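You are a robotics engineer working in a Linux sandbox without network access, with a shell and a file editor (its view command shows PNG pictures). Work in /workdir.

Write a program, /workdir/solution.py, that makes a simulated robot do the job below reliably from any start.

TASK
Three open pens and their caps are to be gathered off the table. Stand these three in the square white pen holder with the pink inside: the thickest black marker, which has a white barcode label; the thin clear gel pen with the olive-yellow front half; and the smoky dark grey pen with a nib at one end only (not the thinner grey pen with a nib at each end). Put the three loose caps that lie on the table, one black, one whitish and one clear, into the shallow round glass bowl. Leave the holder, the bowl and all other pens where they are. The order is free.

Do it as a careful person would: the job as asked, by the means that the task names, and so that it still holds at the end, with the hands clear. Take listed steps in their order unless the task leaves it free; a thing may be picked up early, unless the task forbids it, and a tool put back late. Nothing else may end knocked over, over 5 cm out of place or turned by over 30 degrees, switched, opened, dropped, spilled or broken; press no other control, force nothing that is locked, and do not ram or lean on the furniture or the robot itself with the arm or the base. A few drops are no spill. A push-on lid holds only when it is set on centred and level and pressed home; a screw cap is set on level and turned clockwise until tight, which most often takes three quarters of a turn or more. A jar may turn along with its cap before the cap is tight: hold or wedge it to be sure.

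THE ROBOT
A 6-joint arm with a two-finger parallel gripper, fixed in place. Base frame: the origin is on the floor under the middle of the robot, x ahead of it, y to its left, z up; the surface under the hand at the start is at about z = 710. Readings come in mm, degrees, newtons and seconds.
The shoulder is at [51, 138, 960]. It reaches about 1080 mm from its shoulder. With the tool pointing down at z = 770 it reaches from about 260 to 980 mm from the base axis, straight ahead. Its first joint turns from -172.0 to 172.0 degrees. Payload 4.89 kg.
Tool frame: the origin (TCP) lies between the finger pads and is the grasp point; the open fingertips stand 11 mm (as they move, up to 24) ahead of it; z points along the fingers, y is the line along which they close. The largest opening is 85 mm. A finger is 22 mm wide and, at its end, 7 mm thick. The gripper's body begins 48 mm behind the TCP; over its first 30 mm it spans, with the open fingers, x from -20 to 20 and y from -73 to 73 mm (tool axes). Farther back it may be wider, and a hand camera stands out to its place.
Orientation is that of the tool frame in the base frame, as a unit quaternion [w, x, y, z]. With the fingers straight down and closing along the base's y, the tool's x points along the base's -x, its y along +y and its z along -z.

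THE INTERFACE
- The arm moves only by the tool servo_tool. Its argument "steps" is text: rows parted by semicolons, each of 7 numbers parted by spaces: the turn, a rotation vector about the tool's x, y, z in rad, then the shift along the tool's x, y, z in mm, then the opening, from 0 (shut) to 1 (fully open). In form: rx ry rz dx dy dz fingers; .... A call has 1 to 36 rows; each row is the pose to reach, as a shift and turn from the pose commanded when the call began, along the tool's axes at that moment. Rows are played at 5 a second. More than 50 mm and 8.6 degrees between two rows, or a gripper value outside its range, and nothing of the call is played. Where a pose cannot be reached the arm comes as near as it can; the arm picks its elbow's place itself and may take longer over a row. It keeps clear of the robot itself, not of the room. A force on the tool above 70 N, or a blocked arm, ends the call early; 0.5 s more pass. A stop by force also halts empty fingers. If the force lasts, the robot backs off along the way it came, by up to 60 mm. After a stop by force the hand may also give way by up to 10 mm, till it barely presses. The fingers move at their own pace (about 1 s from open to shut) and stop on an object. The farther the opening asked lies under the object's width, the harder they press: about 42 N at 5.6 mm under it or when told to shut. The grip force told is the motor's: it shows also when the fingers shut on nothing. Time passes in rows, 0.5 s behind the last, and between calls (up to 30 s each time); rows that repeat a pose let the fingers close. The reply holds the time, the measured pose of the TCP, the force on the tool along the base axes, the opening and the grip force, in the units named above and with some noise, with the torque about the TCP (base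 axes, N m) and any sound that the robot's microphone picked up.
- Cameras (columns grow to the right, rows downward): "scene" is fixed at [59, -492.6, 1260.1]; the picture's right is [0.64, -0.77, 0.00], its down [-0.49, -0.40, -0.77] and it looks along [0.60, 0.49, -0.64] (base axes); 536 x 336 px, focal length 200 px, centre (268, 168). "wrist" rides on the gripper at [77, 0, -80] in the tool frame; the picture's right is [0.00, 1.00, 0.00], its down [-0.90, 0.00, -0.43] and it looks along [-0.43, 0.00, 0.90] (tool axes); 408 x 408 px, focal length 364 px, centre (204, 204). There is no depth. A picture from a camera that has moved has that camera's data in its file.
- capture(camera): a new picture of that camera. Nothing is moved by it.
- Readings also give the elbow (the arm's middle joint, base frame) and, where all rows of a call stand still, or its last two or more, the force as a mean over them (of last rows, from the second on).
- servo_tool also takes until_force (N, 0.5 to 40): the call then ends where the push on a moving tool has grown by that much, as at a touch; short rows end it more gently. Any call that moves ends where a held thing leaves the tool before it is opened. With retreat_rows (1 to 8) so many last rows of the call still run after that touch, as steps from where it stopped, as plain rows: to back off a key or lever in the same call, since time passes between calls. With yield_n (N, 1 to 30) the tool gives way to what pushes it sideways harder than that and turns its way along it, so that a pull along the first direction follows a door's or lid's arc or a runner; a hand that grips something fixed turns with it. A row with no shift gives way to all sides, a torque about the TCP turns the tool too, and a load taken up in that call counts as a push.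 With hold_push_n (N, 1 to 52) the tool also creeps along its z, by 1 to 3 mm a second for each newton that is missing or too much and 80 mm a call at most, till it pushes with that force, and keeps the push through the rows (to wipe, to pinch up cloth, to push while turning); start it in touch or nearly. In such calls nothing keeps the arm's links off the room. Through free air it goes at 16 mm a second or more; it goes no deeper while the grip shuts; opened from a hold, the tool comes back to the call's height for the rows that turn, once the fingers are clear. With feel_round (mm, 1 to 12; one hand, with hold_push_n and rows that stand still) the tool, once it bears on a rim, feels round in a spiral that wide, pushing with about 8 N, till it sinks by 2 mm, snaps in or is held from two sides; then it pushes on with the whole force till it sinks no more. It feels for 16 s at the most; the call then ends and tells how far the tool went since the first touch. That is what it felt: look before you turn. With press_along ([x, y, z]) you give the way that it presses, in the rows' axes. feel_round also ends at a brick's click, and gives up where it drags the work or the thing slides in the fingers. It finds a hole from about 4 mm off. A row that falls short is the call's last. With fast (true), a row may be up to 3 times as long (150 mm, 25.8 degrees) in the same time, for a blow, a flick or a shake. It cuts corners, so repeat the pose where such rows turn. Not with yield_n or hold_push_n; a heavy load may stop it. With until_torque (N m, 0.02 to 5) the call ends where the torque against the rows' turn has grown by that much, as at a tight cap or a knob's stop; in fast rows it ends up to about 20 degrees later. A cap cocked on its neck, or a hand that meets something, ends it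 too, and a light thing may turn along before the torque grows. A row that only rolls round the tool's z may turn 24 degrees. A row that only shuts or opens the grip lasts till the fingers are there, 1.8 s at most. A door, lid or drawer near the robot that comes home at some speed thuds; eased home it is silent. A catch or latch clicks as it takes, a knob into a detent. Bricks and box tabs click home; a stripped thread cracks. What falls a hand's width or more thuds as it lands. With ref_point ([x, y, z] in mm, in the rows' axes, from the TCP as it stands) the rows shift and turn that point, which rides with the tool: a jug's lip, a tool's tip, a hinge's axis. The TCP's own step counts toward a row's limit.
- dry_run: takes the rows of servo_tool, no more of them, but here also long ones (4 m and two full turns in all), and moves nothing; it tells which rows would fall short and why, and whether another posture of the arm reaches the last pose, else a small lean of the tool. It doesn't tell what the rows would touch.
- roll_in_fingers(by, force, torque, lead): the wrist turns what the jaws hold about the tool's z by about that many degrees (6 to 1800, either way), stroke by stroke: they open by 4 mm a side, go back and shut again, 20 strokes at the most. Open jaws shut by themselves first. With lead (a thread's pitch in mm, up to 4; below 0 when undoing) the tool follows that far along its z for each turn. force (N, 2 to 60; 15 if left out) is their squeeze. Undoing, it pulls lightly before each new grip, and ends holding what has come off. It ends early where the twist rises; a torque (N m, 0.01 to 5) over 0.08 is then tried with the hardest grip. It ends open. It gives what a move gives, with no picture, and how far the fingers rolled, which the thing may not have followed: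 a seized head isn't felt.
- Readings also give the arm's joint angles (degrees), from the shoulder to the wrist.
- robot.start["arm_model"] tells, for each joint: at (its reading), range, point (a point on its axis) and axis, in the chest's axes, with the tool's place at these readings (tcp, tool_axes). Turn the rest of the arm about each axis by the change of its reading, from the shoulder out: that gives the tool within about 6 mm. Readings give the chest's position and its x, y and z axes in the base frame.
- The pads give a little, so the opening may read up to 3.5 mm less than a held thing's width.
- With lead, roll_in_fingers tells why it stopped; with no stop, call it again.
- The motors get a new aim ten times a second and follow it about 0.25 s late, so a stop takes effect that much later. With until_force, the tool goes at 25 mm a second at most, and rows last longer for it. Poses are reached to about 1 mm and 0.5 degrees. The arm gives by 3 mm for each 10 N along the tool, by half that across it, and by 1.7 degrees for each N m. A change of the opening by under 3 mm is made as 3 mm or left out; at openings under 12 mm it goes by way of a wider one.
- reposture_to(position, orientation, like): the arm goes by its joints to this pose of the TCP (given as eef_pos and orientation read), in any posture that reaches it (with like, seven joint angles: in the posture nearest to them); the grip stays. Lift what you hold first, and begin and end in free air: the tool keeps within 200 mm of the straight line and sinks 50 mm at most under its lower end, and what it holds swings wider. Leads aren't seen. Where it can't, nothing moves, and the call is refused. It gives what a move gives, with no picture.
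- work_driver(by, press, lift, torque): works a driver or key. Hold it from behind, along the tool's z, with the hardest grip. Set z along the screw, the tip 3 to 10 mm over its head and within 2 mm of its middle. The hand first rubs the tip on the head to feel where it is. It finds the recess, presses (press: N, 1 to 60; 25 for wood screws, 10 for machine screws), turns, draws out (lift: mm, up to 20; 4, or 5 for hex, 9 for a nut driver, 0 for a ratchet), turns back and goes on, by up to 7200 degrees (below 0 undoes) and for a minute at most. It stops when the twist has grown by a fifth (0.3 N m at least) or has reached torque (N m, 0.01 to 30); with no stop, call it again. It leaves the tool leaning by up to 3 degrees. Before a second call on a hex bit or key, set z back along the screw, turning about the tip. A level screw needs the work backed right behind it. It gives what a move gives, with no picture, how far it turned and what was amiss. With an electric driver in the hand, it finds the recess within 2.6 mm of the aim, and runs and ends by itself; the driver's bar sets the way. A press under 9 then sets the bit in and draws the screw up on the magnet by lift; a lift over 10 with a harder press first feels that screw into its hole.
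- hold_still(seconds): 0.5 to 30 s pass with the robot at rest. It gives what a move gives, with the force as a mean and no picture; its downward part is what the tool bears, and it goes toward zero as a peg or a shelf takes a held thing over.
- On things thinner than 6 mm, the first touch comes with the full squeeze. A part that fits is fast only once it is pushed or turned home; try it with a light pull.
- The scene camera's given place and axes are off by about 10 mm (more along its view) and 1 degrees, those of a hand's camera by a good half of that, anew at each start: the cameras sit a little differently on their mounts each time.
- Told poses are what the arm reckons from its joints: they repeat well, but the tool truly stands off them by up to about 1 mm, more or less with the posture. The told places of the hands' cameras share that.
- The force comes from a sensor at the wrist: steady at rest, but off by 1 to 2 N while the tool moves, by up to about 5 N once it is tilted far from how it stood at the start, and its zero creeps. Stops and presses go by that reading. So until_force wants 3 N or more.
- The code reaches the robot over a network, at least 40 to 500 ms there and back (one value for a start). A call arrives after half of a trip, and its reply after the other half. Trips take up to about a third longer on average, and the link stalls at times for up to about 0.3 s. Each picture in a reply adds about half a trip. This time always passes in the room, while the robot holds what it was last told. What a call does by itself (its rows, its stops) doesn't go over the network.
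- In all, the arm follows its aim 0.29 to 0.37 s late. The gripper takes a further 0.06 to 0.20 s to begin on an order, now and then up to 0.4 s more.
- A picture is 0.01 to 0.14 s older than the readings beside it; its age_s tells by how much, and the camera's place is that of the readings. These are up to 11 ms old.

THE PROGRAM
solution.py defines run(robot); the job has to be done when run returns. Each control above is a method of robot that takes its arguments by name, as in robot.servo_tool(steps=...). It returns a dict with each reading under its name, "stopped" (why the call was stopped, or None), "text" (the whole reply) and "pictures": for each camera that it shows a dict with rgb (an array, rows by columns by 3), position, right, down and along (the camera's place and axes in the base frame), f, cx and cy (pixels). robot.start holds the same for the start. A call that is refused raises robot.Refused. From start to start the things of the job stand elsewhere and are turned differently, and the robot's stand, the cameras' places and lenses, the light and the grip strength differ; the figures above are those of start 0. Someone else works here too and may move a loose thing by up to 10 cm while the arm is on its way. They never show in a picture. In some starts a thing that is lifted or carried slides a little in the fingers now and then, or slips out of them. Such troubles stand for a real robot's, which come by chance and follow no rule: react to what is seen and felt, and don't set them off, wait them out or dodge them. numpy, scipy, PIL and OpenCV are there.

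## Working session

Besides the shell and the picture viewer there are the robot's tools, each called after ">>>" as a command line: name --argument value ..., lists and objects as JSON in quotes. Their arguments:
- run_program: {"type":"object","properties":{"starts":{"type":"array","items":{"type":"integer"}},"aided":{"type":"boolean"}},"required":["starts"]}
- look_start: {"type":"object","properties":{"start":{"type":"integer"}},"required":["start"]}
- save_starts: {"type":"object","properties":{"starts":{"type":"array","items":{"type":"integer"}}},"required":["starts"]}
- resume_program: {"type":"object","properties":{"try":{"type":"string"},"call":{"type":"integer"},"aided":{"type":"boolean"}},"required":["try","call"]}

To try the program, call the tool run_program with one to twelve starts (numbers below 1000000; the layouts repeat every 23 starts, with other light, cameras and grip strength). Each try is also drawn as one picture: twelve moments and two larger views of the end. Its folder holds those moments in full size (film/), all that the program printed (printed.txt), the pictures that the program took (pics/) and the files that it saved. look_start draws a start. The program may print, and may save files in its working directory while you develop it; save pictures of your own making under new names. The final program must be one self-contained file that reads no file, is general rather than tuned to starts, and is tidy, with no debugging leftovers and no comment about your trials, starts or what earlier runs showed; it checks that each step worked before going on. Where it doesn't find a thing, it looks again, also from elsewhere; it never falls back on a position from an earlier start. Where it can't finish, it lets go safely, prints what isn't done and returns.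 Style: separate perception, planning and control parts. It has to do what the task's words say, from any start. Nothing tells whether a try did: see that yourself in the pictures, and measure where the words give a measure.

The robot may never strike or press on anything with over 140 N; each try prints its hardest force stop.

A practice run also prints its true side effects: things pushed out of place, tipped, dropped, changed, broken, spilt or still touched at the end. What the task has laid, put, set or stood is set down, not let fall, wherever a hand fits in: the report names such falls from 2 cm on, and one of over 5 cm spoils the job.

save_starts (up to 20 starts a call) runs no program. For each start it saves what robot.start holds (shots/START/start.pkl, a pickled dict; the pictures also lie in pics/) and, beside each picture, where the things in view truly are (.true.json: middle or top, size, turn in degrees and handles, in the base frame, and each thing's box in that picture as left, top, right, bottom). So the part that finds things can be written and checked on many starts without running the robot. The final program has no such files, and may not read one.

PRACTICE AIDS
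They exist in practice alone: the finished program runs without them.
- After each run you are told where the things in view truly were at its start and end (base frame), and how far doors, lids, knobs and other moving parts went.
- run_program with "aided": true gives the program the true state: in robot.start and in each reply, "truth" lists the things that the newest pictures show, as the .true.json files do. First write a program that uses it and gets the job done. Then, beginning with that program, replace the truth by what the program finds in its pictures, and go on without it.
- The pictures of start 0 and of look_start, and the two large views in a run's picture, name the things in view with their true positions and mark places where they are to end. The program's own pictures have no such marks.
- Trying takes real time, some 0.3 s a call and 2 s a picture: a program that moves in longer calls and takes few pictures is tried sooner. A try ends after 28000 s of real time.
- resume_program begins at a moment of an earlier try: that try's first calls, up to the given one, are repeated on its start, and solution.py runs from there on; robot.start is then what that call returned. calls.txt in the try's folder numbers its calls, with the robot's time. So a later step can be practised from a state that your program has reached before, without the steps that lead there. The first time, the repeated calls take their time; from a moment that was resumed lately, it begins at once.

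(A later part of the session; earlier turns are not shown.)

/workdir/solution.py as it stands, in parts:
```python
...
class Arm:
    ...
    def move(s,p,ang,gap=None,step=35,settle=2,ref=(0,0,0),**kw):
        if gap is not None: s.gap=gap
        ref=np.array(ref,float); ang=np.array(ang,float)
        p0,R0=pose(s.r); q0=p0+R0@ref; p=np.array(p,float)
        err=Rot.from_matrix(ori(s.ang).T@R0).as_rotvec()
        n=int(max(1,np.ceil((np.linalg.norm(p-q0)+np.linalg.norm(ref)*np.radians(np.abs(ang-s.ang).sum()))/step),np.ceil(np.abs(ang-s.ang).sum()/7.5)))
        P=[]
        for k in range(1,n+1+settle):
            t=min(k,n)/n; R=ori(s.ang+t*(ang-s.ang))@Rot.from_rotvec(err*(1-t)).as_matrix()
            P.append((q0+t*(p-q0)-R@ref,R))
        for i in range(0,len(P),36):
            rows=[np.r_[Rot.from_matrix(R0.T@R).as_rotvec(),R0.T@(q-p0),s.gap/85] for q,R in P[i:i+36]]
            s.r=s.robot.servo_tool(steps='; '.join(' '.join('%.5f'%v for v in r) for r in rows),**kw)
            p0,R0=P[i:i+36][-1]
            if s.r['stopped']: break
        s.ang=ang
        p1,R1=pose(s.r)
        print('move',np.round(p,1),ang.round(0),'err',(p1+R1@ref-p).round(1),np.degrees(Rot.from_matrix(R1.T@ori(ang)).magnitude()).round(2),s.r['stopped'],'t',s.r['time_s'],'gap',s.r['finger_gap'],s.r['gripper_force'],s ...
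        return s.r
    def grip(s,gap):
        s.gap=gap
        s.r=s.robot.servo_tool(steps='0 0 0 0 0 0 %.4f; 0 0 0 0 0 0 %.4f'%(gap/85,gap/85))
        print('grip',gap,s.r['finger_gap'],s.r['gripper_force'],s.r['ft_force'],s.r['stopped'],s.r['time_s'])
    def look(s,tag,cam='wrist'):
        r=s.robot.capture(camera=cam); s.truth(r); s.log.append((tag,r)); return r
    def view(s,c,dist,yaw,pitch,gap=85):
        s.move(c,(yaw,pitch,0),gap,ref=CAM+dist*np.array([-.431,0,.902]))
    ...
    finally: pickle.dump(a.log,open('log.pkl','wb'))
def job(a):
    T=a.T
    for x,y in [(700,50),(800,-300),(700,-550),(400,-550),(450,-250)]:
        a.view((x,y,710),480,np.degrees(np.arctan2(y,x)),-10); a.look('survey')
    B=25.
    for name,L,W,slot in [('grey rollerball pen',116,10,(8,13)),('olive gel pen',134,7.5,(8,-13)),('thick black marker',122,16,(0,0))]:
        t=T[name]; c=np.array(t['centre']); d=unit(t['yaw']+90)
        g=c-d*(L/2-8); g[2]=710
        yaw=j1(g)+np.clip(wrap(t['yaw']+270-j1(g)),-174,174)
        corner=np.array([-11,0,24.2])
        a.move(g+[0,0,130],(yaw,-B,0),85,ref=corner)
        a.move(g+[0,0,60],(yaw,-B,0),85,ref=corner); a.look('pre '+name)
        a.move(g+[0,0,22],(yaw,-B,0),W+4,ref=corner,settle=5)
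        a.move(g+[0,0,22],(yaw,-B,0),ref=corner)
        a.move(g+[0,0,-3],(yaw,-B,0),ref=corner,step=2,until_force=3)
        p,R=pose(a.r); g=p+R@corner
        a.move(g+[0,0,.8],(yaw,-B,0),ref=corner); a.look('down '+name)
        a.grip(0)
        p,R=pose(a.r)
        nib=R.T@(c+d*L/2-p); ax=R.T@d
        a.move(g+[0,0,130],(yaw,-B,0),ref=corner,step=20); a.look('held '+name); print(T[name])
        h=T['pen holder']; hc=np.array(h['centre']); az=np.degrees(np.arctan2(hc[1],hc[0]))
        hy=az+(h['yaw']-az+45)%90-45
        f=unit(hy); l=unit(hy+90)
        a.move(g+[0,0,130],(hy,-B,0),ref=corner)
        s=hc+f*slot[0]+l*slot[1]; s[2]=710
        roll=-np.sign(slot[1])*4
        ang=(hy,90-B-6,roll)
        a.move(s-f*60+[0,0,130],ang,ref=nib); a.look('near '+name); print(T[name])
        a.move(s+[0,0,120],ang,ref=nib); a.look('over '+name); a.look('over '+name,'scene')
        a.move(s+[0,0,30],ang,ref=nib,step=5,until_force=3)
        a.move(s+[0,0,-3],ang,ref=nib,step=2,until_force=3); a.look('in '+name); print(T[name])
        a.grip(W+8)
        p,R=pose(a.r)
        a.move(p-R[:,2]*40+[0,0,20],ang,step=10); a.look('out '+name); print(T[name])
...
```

>>> run_program --starts '[0]' --aided true

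```text
start 0: the program ran to its end; ended at 259 s after 145 calls; force stops 0; side effects: none; picture: runs/004_start0/film.png
truly, at the start (base frame, mm): thick black marker middle [582.0, -97.0, 718.0], turned -97.0 degrees; pen holder middle [857.0, -121.0, 761.0], turned 6.0 degrees; thick marker cap middle [592.0, -388.0, 717.0], turned -125.0 degrees; frosted glass bowl middle [262.0, -325.0, 730.0], turned 160.0 degrees; grey rollerball pen middle [584.0, -35.0, 715.0], turned -92.0 degrees; rollerball cap middle [554.0, -392.0, 715.0], turned 12.0 degrees; olive gel pen middle [583.0, -71.0, 714.0], turned -94.0 degrees; sponge middle [520.0, 240.0, 726.0]; dried-out brown marker middle [637.0, 296.0, 717.0], turned -90.0 degrees
truly, at the end (base frame, mm): pen holder middle [857.0, -117.0, 761.0], turned 9.0 degrees; thick marker cap middle [237.0, -317.0, 725.0], turned -146.0 degrees; frosted glass bowl middle [262.0, -325.0, 730.0], turned 160.0 degrees; rollerball cap middle [275.0, -315.0, 723.0], turned 39.0 degrees; olive gel pen cap middle [266.0, -349.0, 722.0], turned 39.0 degrees; blue gel pen middle [540.0, -286.0, 719.0], turned -89.0 degrees; left table drawer middle [341.0, -120.0, 612.0], slid to -0.0 (shut 0.0, open 280.0); black gel pen middle [548.0, -308.0, 714.0], turned -90.0 degrees; black charcoal pencil middle [558.0, -259.0, 714.0], turned -88.0 degrees; frosted gel pen middle [550.0, -220.0, 714.0], turned -97.0 degrees; dark sketching pencil middle [569.0, -291.0, 714.0], turned -90.0 degrees; black fine liner middle [571.0, -299.0, 714.0], turned -90.0 degrees; black twin marker middle [572.0, -319.0, 714.0], turned -90.0 degrees; grey twin marker middle [574.0, -274.0, 721.0], turned -88.0 degrees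; grey twin-tip pen middle [587.0, -145.0, 714.0], turned -100.0 degrees; black sign pen middle [607.0, -161.0, 715.0], turned -99.0 degrees
truly, parts that move: album cover turns from 0 (shut) to 178 (open) degrees: -0 at the start, -0 to -0 on the way, -0 at the end; broad pen nib turns from 0 (shut) to 2 (open) degrees: 0 at the start, 0 to 0 on the way, 0 at the end; left table drawer slides from 0 (shut) to 280 (open) mm: -0 at the start, -0 to -0 on the way, -0 at the end; third album page turns from 0 (shut) to 152 (open) degrees: -0 at the start, -0 to -0 on the way, -0 at the end; pen button slides from 0 (shut) to 5 (open) mm: -0 at the start, -0 to -0 on the way, -0 at the end
6.6, 19.7, 0.0, 143.8, 163.8, 89.8, -25.7]
grip 20 19.9 0.0 [0.6, 0.5, -0.1] None 224.0
move [ 273.7 -315.6  780. ] [-51.   0.   0.] err [-0.1  0.6 -0.1] 0.23 None t 226.1 gap 19.9 0.1 [0.2, 0.7, -0.2] [-76.4, 7.3, 0.0, 141.5, 148.7, 90.1, -25.5]
move [ 262. -325.  730.] [-51.   0.   0.] err [ 0.1 -0.7 -0.1] 0.4 None t 227.6 gap 85.0 0.1 [0.7, 0.5, 0.1] [-80.5, -4.8, 0.0, 141.4, 136.9, 89.9, -29.1]
move [ 700. -436.  840.] [-9.  0.  0.] err [-0.2  0.9  0.9] 0.17 None t 231.7 gap 85.0 0.0 [-0.5, 0.9, 0.4] [-44.2, 45.1, 0.0, 68.0, 113.1, 89.9, -35.2]
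move [ 700. -436.  710.] [-9.  0.  0.] err [ 0.5 -0.1 -0.2] 0.26 None t 233.2 gap 85.0 0.1 [0.8, 0.0, 0.1] [-44.5, 48.7, 0.0, 71.5, 120.3, 89.9, -35.5]
move [ 700. -436.  732.] [-9.  0.  0.] err [-0.4 -0.6  0.3] 0.52 None t 235.4 gap 17.8 0.0 [0.4, 0.6, 0.7] [-44.1, 52.8, 0.0, 71.1, 123.7, 90.4, -35.1]
move [ 700. -436.  707.] [-9.  0.  0.] err [-0.3 -0.3  3.6] 0.26 stopped in row 13: the force on the tool changed by as much as was asked; the commanded pose now lies on the row's line, as far along as the tool got t 238.7 gap 17.8 0.0 [0.7, 1.0, 0.5] [-44.3, 54.5, 0.0, 71.4, 125.8, 89.9, -35.3]
move [ 699.7 -436.3  711.4] [-9.  0.  0.] err [ 0.2 -0.2  0.1] 0.42 None t 240.1 gap 17.8 0.1 [0.4, 0.7, 0.7] [-44.3, 54.2, 0.0, 72.0, 126.5, 89.9, -35.2]
grip 0 10.8 41.7 [0.2, 0.7, 0.2] None 241.9
move [ 699.7 -436.3  780.6] [-9.  0.  0.] err [-0.   0.3 -1. ] 0.17 None t 243.8 gap 10.8 41.9 [-0.5, 1.2, 0.3] [-44.3, 49.0, 0.0, 70.5, 119.5, 89.9, -35.3]
move [ 280.8 -348.4  810. ] [-51.   0.   0.] err [0.6 1.3 2. ] 0.06 None t 247.7 gap 10.5 41.8 [0.4, 0.2, 0.4] [-76.5, 5.7, 0.0, 135.3, 141.1, 90.0, -25.3]
move [ 265.7 -350.3  760. ] [-51.   0.   0.] err [-0.1  0.4  0.1] 0.12 None t 249.3 gap 10.5 41.7 [-0.1, 0.7, -0.2] [-78.9, 13.7, 0.0, 138.6, 152.3, 90.0, -27.7]
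move [ 265.7 -350.3  707. ] [-51.   0.   0.] err [ 0.1  0.1 11.9] 0.13 stopped in row 16: the force on the tool changed by as much as was asked; the commanded pose now lies on the row's line, as far along as the tool got t 253.1 gap 10.5 41.6 [-0.1, -0.5, 0.4] [-78.9, 21.4, 0.0, 139.6, 161.1, 90.0, -27.7]
grip 17 17.1 0.1 [-0.8, -0.2, 0.2] None 254.7
move [ 265.7 -350.3  780. ] [-51.   0.   0.] err [ 0.1  0.2 -0.6] 0.12 None t 256.8 gap 17.1 0.1 [0.1, 0.2, -0.2] [-78.8, 10.2, 0.0, 137.9, 148.2, 90.0, -27.7]
move [ 262. -325.  730.] [-51.   0.   0.] err [ 0.1 -0.2 -0.3] 0.06 None t 258.5 gap 85.0 0.1 [-0.3, 0.5, 0.0] [-80.4, -4.7, 0.0, 141.2, 136.5, 90.0, -29.1]
```

```bash
cd /workdir; cut -c1-330 runs/004_start0/printed.txt | sed 's/the force on the tool changed by as much as was asked; the commanded pose now lies on the row.s line, as far along as the tool got/F/' | sed -n 6,72p | cut -c1-200
cat > sheet.py <<'EOF'
import cv2,numpy as np,pickle,sys
def sheet(ims,out,cols=4,size=400,labels=None):
    L=[]
    for i,im in enumerate(ims):
        s=size/max(im.shape[:2]); im=cv2.resize(im,None,fx=s,fy=s,interpolation=cv2.INTER_CUBIC if s>1 else cv2.INTER_AREA)
        if im.ndim==2: im=np.dstack([im]*3)
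        c=np.zeros((size,size,3),np.uint8); c[:im.shape[0],:im.shape[1]]=im[:size,:size]
        if labels: cv2.putText(c,str(labels[i]),(3,14),0,.45,(255,255,0),1)
        L.append(c)
    while len(L)%cols: L.append(L[0]*0)
    cv2.imwrite(out,np.vstack([np.hstack(L[i:i+cols]) for i in range(0,len(L),cols)])[:,:,::-1])
if __name__=='__main__':
    log=pickle.load(open(sys.argv[1],'rb'))[int(sys.argv[2]):int(sys.argv[3])]
    sheet([list(r['pictures'].values())[0]['rgb'] for t,r in log],'v/a.png',cols=int(sys.argv[4]),size=int(sys.argv[5]),labels=[t for t,r in log])
EOF
python3 sheet.py runs/004_start0/log.pkl 5 32 9 220
```

```text
move [534.  -33.3 840. ] [-182.  -25.    0.] err [-1.1  1.9  1.3] 0.35 None t 23.8 gap 85.0 0.1 [1.8, 0.1, 1.0] [-25.7, 6.7, 0.0, 141.8, 171.5, 79.9, 158.2]
move [534.  -33.3 770. ] [-182.  -25.    0.] err [ 0.  -0.8 -0.3] 0.3 None t 25.5 gap 85.0 0.1 [0.8, 0.6, 0.2] [-25.8, 21.6, 0.0, 143.8, 188.6, 80.1, 157.9]
move [534.  -33.3 732. ] [-182.  -25.    0.] err [ 0.   0.8 -0.4] 0.29 None t 27.8 gap 14.0 0.1 [1.2, 0.2, 0.5] [-25.4, 30.0, 0.0, 143.6, 196.6, 80.5, 158.7]
move [534.  -33.3 732. ] [-182.  -25.    0.] err [-0.3 -0.4  0.5] 0.29 None t 29.1 gap 14.0 0.0 [0.8, 0.3, 0.4] [-25.6, 29.7, 0.0, 143.6, 196.4, 80.4, 158.5]
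move [534.  -33.3 707. ] [-182.  -25.    0.] err [ 0.2 -0.   3.5] 0.4 stopped in row 13: F t 32.3 gap 14.0 0.0 [1.3, 0.8, 1.0] [-25.6, 34.7, 0.0, 143.1, 200.8, 80.2, 158.1]
move [534.3 -33.3 711.3] [-182.  -25.    0.] err [-0.1  0.3 -0.1] 0.37 None t 33.6 gap 14.0 0.1 [1.1, 0.0, 0.3] [-25.6, 34.9, 0.0, 143.4, 201.8, 80.2, 158.6]
grip 0 10.5 42.3 [1.1, -0.1, 0.2] None 35.2
move [534.3 -33.3 840.5] [-182.  -25.    0.] err [-0.1 -0.1 -0.5] 0.39 None t 37.7 gap 10.5 41.5 [1.3, 0.2, -0.1] [-25.4, 7.1, 0.0, 141.7, 172.1, 80.6, 158.6]
{'name': 'grey rollerball pen', 'centre': [584.0, -35.0, 844.0], 'size': [10.0, 10.0, 116.0], 'yaw': -93.0, 'tilt': 90, 'foot_top_z': [838.0, 849.0]}
move [534.3 -33.3 840.5] [  6. -25.   0.] err [0.3 0.3 0. ] 0.5 None t 44.2 gap 10.5 41.4 [-0.7, 0.5, 0.0] [-15.8, 21.1, 0.0, 104.8, 102.2, 98.8, -20.1]
move [ 803.9 -113.5  840. ] [ 6. 59. -4.] err [ 0.7 -0.2  1.3] 0.48 None t 48.5 gap 10.5 42.0 [2.2, 0.6, 0.9] [-27.4, 34.0, 0.0, 110.9, 200.3, 63.5, -21.9]
{'name': 'grey rollerball pen', 'centre': [809.0, -108.0, 898.0], 'size': [10.0, 10.0, 116.0], 'yaw': 96.0, 'tilt': 174, 'foot_top_z': [840.0, 956.0]}
move [ 863.6 -107.2  830. ] [ 6. 59. -4.] err [-0.6  0.4 -0.1] 0.45 None t 50.1 gap 10.5 41.5 [2.4, 0.5, 0.6] [-23.9, 40.1, 0.0, 100.4, 196.2, 67.0, -19.7]
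move [ 863.6 -107.2  740. ] [ 6. 59. -4.] err [0.4 0.6 0.7] 0.33 None t 55.0 gap 10.5 41.7 [2.9, 0.2, 1.5] [-24.2, 50.4, 0.0, 99.6, 205.9, 66.1, -19.7]
move [ 863.6 -107.2  707. ] [ 6. 59. -4.] err [ 0.3  0.4 12.4] 0.33 stopped in row 13: F t 58.3 gap 10.5 41.7 [2.2, -0.2, 1.8] [-24.2, 52.9, 0.0, 99.0, 207.9, 66.1, -19.7]
{'name': 'grey rollerball pen', 'centre': [868.0, -102.0, 776.0], 'size': [10.0, 10.0, 116.0], 'yaw': 96.0, 'tilt': 174, 'foot_top_z': [718.0, 834.0]}
grip 18 17.8 0.1 [2.5, 0.0, 2.8] None 59.8
move [ 816.6 -102.9  870.4] [ 6. 59. -4.] err [-0.  -0.5 -1.1] 0.44 None t 62.1 gap 18.5 0.0 [2.1, 0.4, 1.4] [-25.7, 45.7, 0.0, 106.2, 207.6, 65.2, -20.3]
{'name': 'grey rollerball pen', 'centre': [873.0, -95.0, 772.0], 'size': [10.0, 10.0, 116.0], 'yaw': 97.0, 'tilt': 168, 'foot_top_z': [714.0, 830.0]}
move [ 799.5 -104.   960.6] [ 6. 59. -4.] err [ 0.3  0.5 -0.2] 0.32 None t 63.9 gap 18.5 0.2 [1.8, 0.6, 0.4] [-26.6, 33.3, 0.0, 109.2, 197.5, 64.3, -21.5]
move [ 857. -121.  811.] [-8.  5.  0.] err [-0.1  0.1  0.6] 0.29 None t 67.0 gap 84.7 0.0 [0.1, 0.2, 0.1] [-19.1, 38.9, 0.0, 69.3, 113.2, 88.7, -11.0]
{'name': 'grey rollerball pen', 'centre': [873.0, -95.0, 772.0], 'size': [10.0, 10.0, 116.0], 'yaw': 97.0, 'tilt': 168, 'foot_top_z': [714.0, 830.0]} {'name': 'pen holder', 'centre': [857.0, -117.0, 7
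move [524.1 -66.9 840. ] [-184.  -25.    0.] err [-0.  -0.7  0. ] 0.42 None t 73.8 gap 84.7 0.0 [1.3, 0.1, 0.1] [-30.7, 6.2, 0.0, 142.6, 171.6, 79.3, 155.3]
move [524.1 -66.9 770. ] [-184.  -25.    0.] err [0.2 1.1 0.2] 0.3 None t 75.5 gap 84.7 0.0 [1.5, 0.0, -0.6] [-30.8, 20.8, 0.0, 144.7, 188.0, 78.7, 155.4]
move [524.1 -66.9 732. ] [-184.  -25.    0.] err [ 0.4 -0.7  0.3] 0.25 None t 77.8 gap 11.5 0.0 [1.6, -0.1, 0.0] [-30.9, 29.7, 0.0, 144.7, 197.2, 79.0, 155.2]
move [524.1 -66.9 732. ] [-184.  -25.    0.] err [-0.4  0.1 -0.4] 0.33 None t 79.2 gap 11.5 0.0 [2.0, -0.4, 0.1] [-30.9, 29.6, 0.0, 144.7, 196.6, 78.8, 155.3]
move [524.1 -66.9 707. ] [-184.  -25.    0.] err [-0.4  0.3 10. ] 0.7 stopped in row 10: F t 81.8 gap 11.5 0.1 [1.6, 0.7, 1.5] [-30.4, 32.8, 0.0, 144.2, 199.3, 79.6, 156.0]
move [523.7 -66.5 717.8] [-184.  -25.    0.] err [ 0.3 -0.   0.3] 0.25 None t 83.1 gap 11.5 0.0 [2.0, 0.1, 0.0] [-30.8, 33.0, 0.0, 144.6, 200.4, 79.0, 155.3]
grip 0 0.0 34.0 [1.8, -0.1, 0.0] None 84.5
move [523.7 -66.5 847. ] [-184.  -25.    0.] err [-0.8 -0.8  0.4] 0.27 None t 87.0 gap 0.0 34.3 [1.2, 0.4, -0.7] [-30.9, 4.7, 0.0, 142.5, 170.0, 79.0, 155.2]
{'name': 'olive gel pen', 'centre': [583.0, -71.0, 714.0], 'size': [8.0, 8.0, 134.0], 'yaw': -94.0, 'tilt': 90, 'foot_top_z': [710.0, 718.0]}
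move [523.7 -66.5 847. ] [  9. -25.   0.] err [ 0.4  0.5 -1. ] 0.5 None t 93.4 gap 0.0 33.8 [-0.9, 0.5, -0.5] [-18.9, 19.7, 0.0, 106.2, 103.2, 101.1, -25.8]
move [ 807.7 -138.   840. ] [ 9. 59.  4.] err [-0.1  1.1  1.1] 0.36 None t 98.1 gap 0.0 33.5 [1.4, 0.9, 0.5] [-33.6, 32.5, 0.0, 107.5, 189.5, 52.5, -22.9]
{'name': 'olive gel pen', 'centre': [583.0, -71.0, 714.0], 'size': [8.0, 8.0, 134.0], 'yaw': -94.0, 'tilt': 90, 'foot_top_z': [710.0, 718.0]}
move [ 866.9 -128.6  830. ] [ 9. 59.  4.] err [-0.2 -0.7 -0.1] 0.26 None t 99.8 gap 0.0 33.9 [1.9, 0.4, 1.9] [-29.7, 39.1, 0.0, 97.5, 188.2, 55.9, -19.5]
move [ 866.9 -128.6  740. ] [ 9. 59.  4.] err [0.9 0.7 0.2] 0.37 None t 104.7 gap 0.0 33.8 [2.4, 1.1, 1.0] [-29.8, 48.8, 0.0, 97.4, 197.8, 55.3, -19.5]
move [ 866.9 -128.6  707. ] [ 9. 59.  4.] err [ 0.  -0.2  0.2] 0.26 None t 109.2 gap 0.0 34.2 [1.9, 1.1, 1.9] [-29.7, 52.5, 0.0, 96.8, 200.8, 55.9, -19.4]
{'name': 'olive gel pen', 'centre': [583.0, -71.0, 714.0], 'size': [8.0, 8.0, 134.0], 'yaw': -94.0, 'tilt': 90, 'foot_top_z': [710.0, 718.0]}
grip 15.5 16.1 0.0 [2.3, 0.9, 1.5] None 110.9
move [ 817.3 -146.9  876.4] [ 9. 59.  4.] err [-0.2 -0.2  0. ] 0.36 None t 113.2 gap 16.1 0.0 [1.5, 0.6, 0.9] [-32.1, 45.3, 0.0, 103.4, 199.0, 53.7, -21.6]
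{'name': 'olive gel pen', 'centre': [583.0, -71.0, 714.0], 'size': [8.0, 8.0, 134.0], 'yaw': -94.0, 'tilt': 90, 'foot_top_z': [710.0, 718.0]}
move [ 800.4 -150.2  966.7] [ 9. 59.  4.] err [-0.3  0.1 -0.1] 0.38 None t 115.0 gap 16.1 0.1 [1.3, 0.7, 0.8] [-33.2, 33.7, 0.0, 106.0, 189.8, 53.1, -21.8]
move [ 857. -117.  811.] [-8.  5.  0.] err [ 0.2 -0.   0. ] 0.51 None t 118.1 gap 85.0 0.0 [0.6, 0.4, 0.4] [-18.7, 38.7, 0.0, 69.7, 113.6, 89.0, -11.3]
{'name': 'olive gel pen', 'centre': [583.0, -71.0, 714.0], 'size': [8.0, 8.0, 134.0], 'yaw': -94.0, 'tilt': 90, 'foot_top_z': [710.0, 718.0]} {'name': 'pen holder', 'centre': [857.0, -117.0, 761.0], '
move [529.4 -90.5 840. ] [-187.  -25.    0.] err [0.3 1.8 0.7] 0.41 None t 124.9 gap 85.0 0.0 [2.4, 0.0, 0.3] [-32.6, 7.2, 0.0, 141.1, 171.1, 79.6, 157.0]
move [529.4 -90.5 770. ] [-187.  -25.    0.] err [-0.6 -0.6  0.4] 0.2 None t 126.6 gap 85.0 0.0 [0.8, -0.2, 0.7] [-33.1, 21.3, 0.0, 143.2, 187.2, 79.2, 156.0]
move [529.4 -90.5 732. ] [-187.  -25.    0.] err [0.3 0.3 0.5] 0.24 None t 128.8 gap 19.9 0.0 [0.4, 0.1, 0.4] [-32.8, 29.8, 0.0, 143.1, 195.6, 79.5, 156.2]
move [529.4 -90.5 732. ] [-187.  -25.    0.] err [ 0.2  0.3 -0.7] 0.24 None t 130.1 gap 19.9 0.0 [1.2, 0.2, 0.5] [-32.8, 30.0, 0.0, 143.1, 195.8, 79.5, 156.2]
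move [529.4 -90.5 707. ] [-187.  -25.    0.] err [-0.1 -0.2  4. ] 0.54 stopped in row 13: F t 133.4 gap 19.9 0.1 [1.3, 0.7, 0.8] [-33.0, 34.8, 0.0, 143.0, 200.7, 79.1, 156.6]
move [529.3 -90.7 711.8] [-187.  -25.    0.] err [-0.1 -0.1  0.2] 0.24 None t 134.7 gap 19.9 0.2 [1.6, 0.7, 0.7] [-32.9, 34.3, 0.0, 142.8, 199.8, 79.4, 156.1]
grip 0 16.4 41.1 [1.8, 0.8, 0.6] None 136.4
move [529.3 -90.7 841. ] [-187.  -25.    0.] err [-0.6  0.4 -0.1] 0.24 None t 138.9 gap 16.4 42.0 [1.0, 0.1, -0.6] [-32.9, 7.1, 0.0, 141.2, 170.9, 79.4, 156.1]
{'name': 'thick black marker', 'centre': [582.0, -97.0, 847.0], 'size': [16.0, 16.0, 122.0], 'yaw': -97.0, 'tilt': 90, 'foot_top_z': [839.0, 855.0]}
move [529.3 -90.7 841. ] [  9. -25.   0.] err [ 0.5 -0.2  0.1] 0.31 None t 145.5 gap 16.4 42.0 [-0.7, 0.7, 0.2] [-21.0, 20.9, 0.0, 105.5, 104.4, 102.0, -27.6]
move [ 797.7 -126.4  840. ] [ 9. 59.  0.] err [ 0.5 -0.2  0.1] 0.17 None t 149.8 gap 16.4 41.5 [1.7, 0.6, 1.3] [-31.0, 33.4, 0.0, 109.5, 194.8, 56.6, -23.3]
{'name': 'thick black marker', 'centre': [804.0, -125.0, 900.0], 'size': [16.0, 16.0, 122.0], 'yaw': 99.0, 'tilt': 174, 'foot_top_z': [838.0, 961.0]}
move [ 857. -117.  830.] [ 9. 59.  0.] err [0.2 0.7 0.1] 0.37 None t 151.4 gap 16.4 41.5 [2.4, 0.9, 1.3] [-27.3, 39.8, 0.0, 99.6, 193.0, 59.3, -20.7]
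move [ 857. -117.  740.] [ 9. 59.  0.] err [-0.4 -0.9  0.7] 0.38 None t 156.7 gap 16.4 41.9 [1.6, 0.7, 1.6] [-27.3, 49.5, 0.0, 99.0, 201.7, 59.6, -21.1]
move [ 857. -117.  707.] [ 9. 59.  0.] err [-0.6  0.2  9.2] 0.38 stopped in row 14: F t 160.1 gap 16.4 42.1 [1.7, 0.5, 2.3] [-27.3, 52.4, 0.0, 98.5, 204.2, 59.6, -20.4]
{'name': 'thick black marker', 'centre': [862.0, -116.0, 776.0], 'size': [16.0, 16.0, 122.0], 'yaw': 99.0, 'tilt': 174, 'foot_top_z': [714.0, 837.0]}
grip 24 24.5 0.0 [1.5, 0.5, 1.7] None 161.9
move [ 814.3 -123.8  872.7] [ 9. 59.  0.] err [ 0.5  0.4 -0.3] 0.27 None t 164.3 gap 24.5 0.0 [1.6, 1.1, 1.3] [-29.5, 45.3, 0.0, 105.2, 202.9, 57.5, -22.2]
{'name': 'thick black marker', 'centre': [855.0, -115.0, 764.0], 'size': [16.0, 16.0, 122.0], 'yaw': 105.0, 'tilt': 142, 'foot_top_z': [709.0, 819.0]}
move [ 797.4 -126.4  963. ] [ 9. 59.  0.] err [-0.3 -0.   0.4] 0.38 None t 166.1 gap 24.5 0.1 [1.2, 0.9, 1.4] [-30.5, 33.1, 0.0, 108.1, 193.1, 57.0, -23.5]
move [ 857. -117.  811.] [-8.  5.  0.] err [-0.1  0.2 -0.1] 0.28 None t 169.2 gap 85.0 0.1 [0.1, 0.0, -0.6] [-18.7, 38.7, 0.0, 69.7, 113.7, 89.0, -10.9]
{'name': 'thick black marker', 'centre': [855.0, -115.0, 764.0], 'size': [16.0, 16.0, 122.0], 'yaw': 105.0, 'tilt': 142, 'foot_top_z': [709.0, 819.0]} {'name': 'pen holder', 'centre': [857.0, -117.0, 
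move [ 592. -388.  840.] [-35.   0.   0.] err [-0.4  0.1  0.5] 0.2 None t 172.6 gap 85.0 0.0 [0.3, 0.6, 0.0] [-47.8, 31.0, 0.0, 92.7, 123.6, 90.1, -12.6]
```

View /workdir/v/a.png

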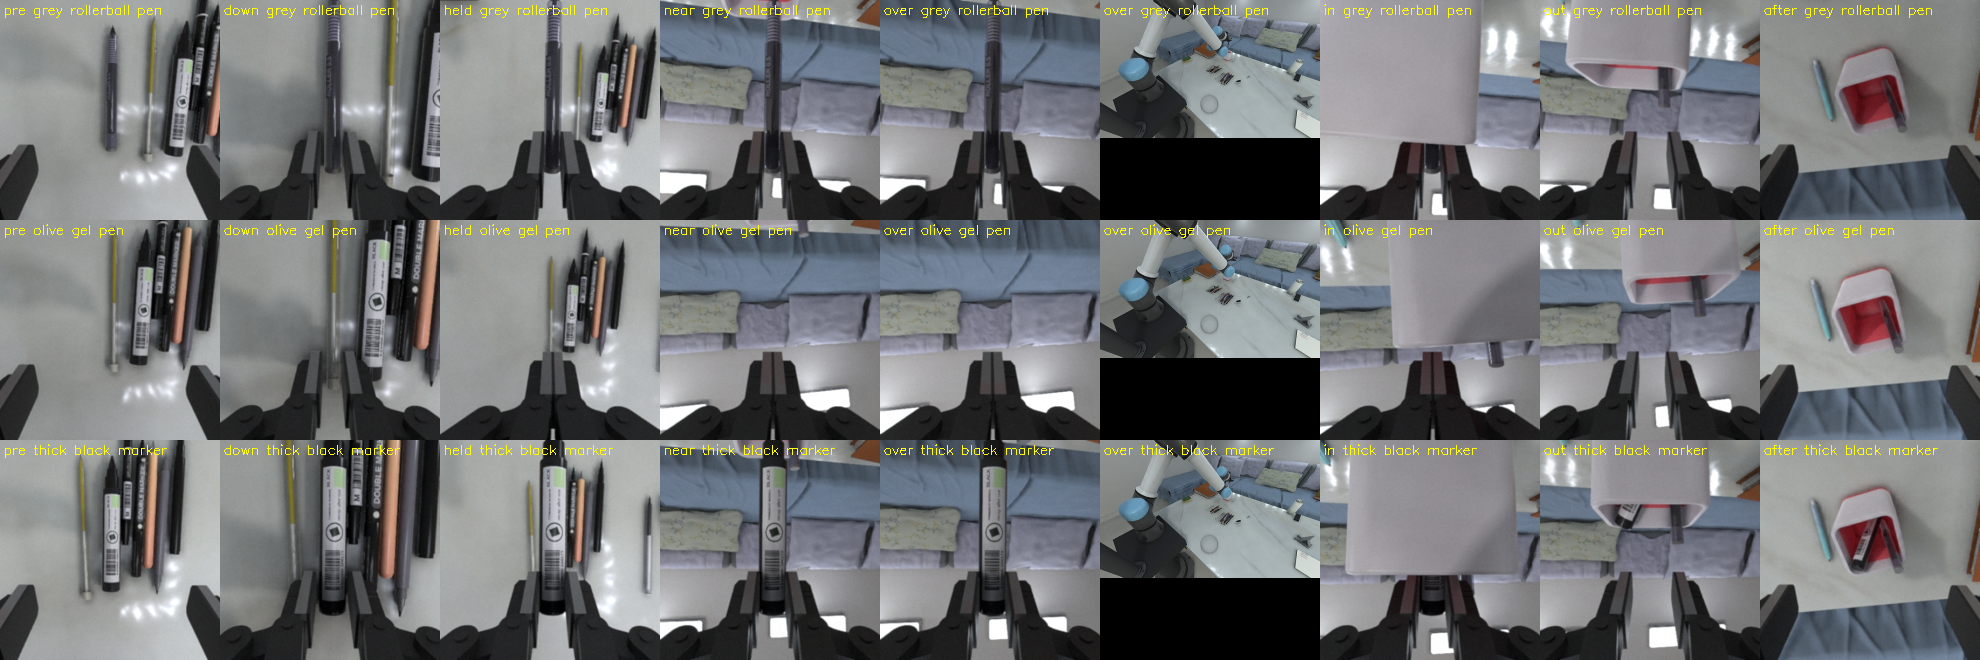

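```bash
cd /workdir; cp solution.py aided0.py; python3 - <<'EOF'
s=open('aided0.py').read()
s=s[:s.index('def job(a):')].replace("        print('move'","        if 0: print('move'")
s+='''
def job(a):
    T=a.T; rb=a.robot
    a.log.append(('start',rb.start))
    for x,y in [(620,120),(850,-80),(750,-430),(450,-620),(380,-330),(520,-150)]:
        a.view((x,y,710),480,np.degrees(np.arctan2(y,x)),-10); a.look('survey')
    m=np.array(T['thick black marker']['centre'])
    c=m+[0,10,-8]
    a.view(c,230,-10,0); a.look('pens')
    a.view(c,230,70,10); a.look('pens')
    a.view(c,230,-100,-10); a.look('pens')
    a.view(c,200,-183,-25); a.look('pens')
    a.view(c,300,-183,-25,0); a.grip(0); a.look('closed')
    for k in range(3):
        r=rb.servo_tool(steps='0 0 0 0 0 0 0; 0 0 0 0 0 0 0'); print('zero',r['eef_pos'],r['orientation'])
    for k in range(2):
        r=rb.hold_still(seconds=1); print('hold',r['eef_pos'],r['orientation'])
    for dy in (1,1,1,-1,-1,-1,10,-10,10,-10):
        r=rb.servo_tool(steps='0 0 0 0 %g 0 0; 0 0 0 0 %g 0 0'%(dy,dy)); print('dy',dy,r['eef_pos'],r['orientation'])
    a.r=r
    a.view(m+[-10,-293,-8],200,-30,0); a.look('caps')
    a.view(m+[118,-339,-8],200,-10,0); a.look('cap')
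    b=np.array(T['frosted glass bowl']['centre']); az=np.degrees(np.arctan2(b[1],b[0]))
    a.view(b,280,az,0); a.look('bowl')
    h=np.array(T['pen holder']['centre']); az=np.degrees(np.arctan2(h[1],h[0]))
    a.view(h+[0,0,30],260,az,5); a.look('holder')
'''
open('solution.py','w').write(s)
EOF
```

```text
(no output)
```

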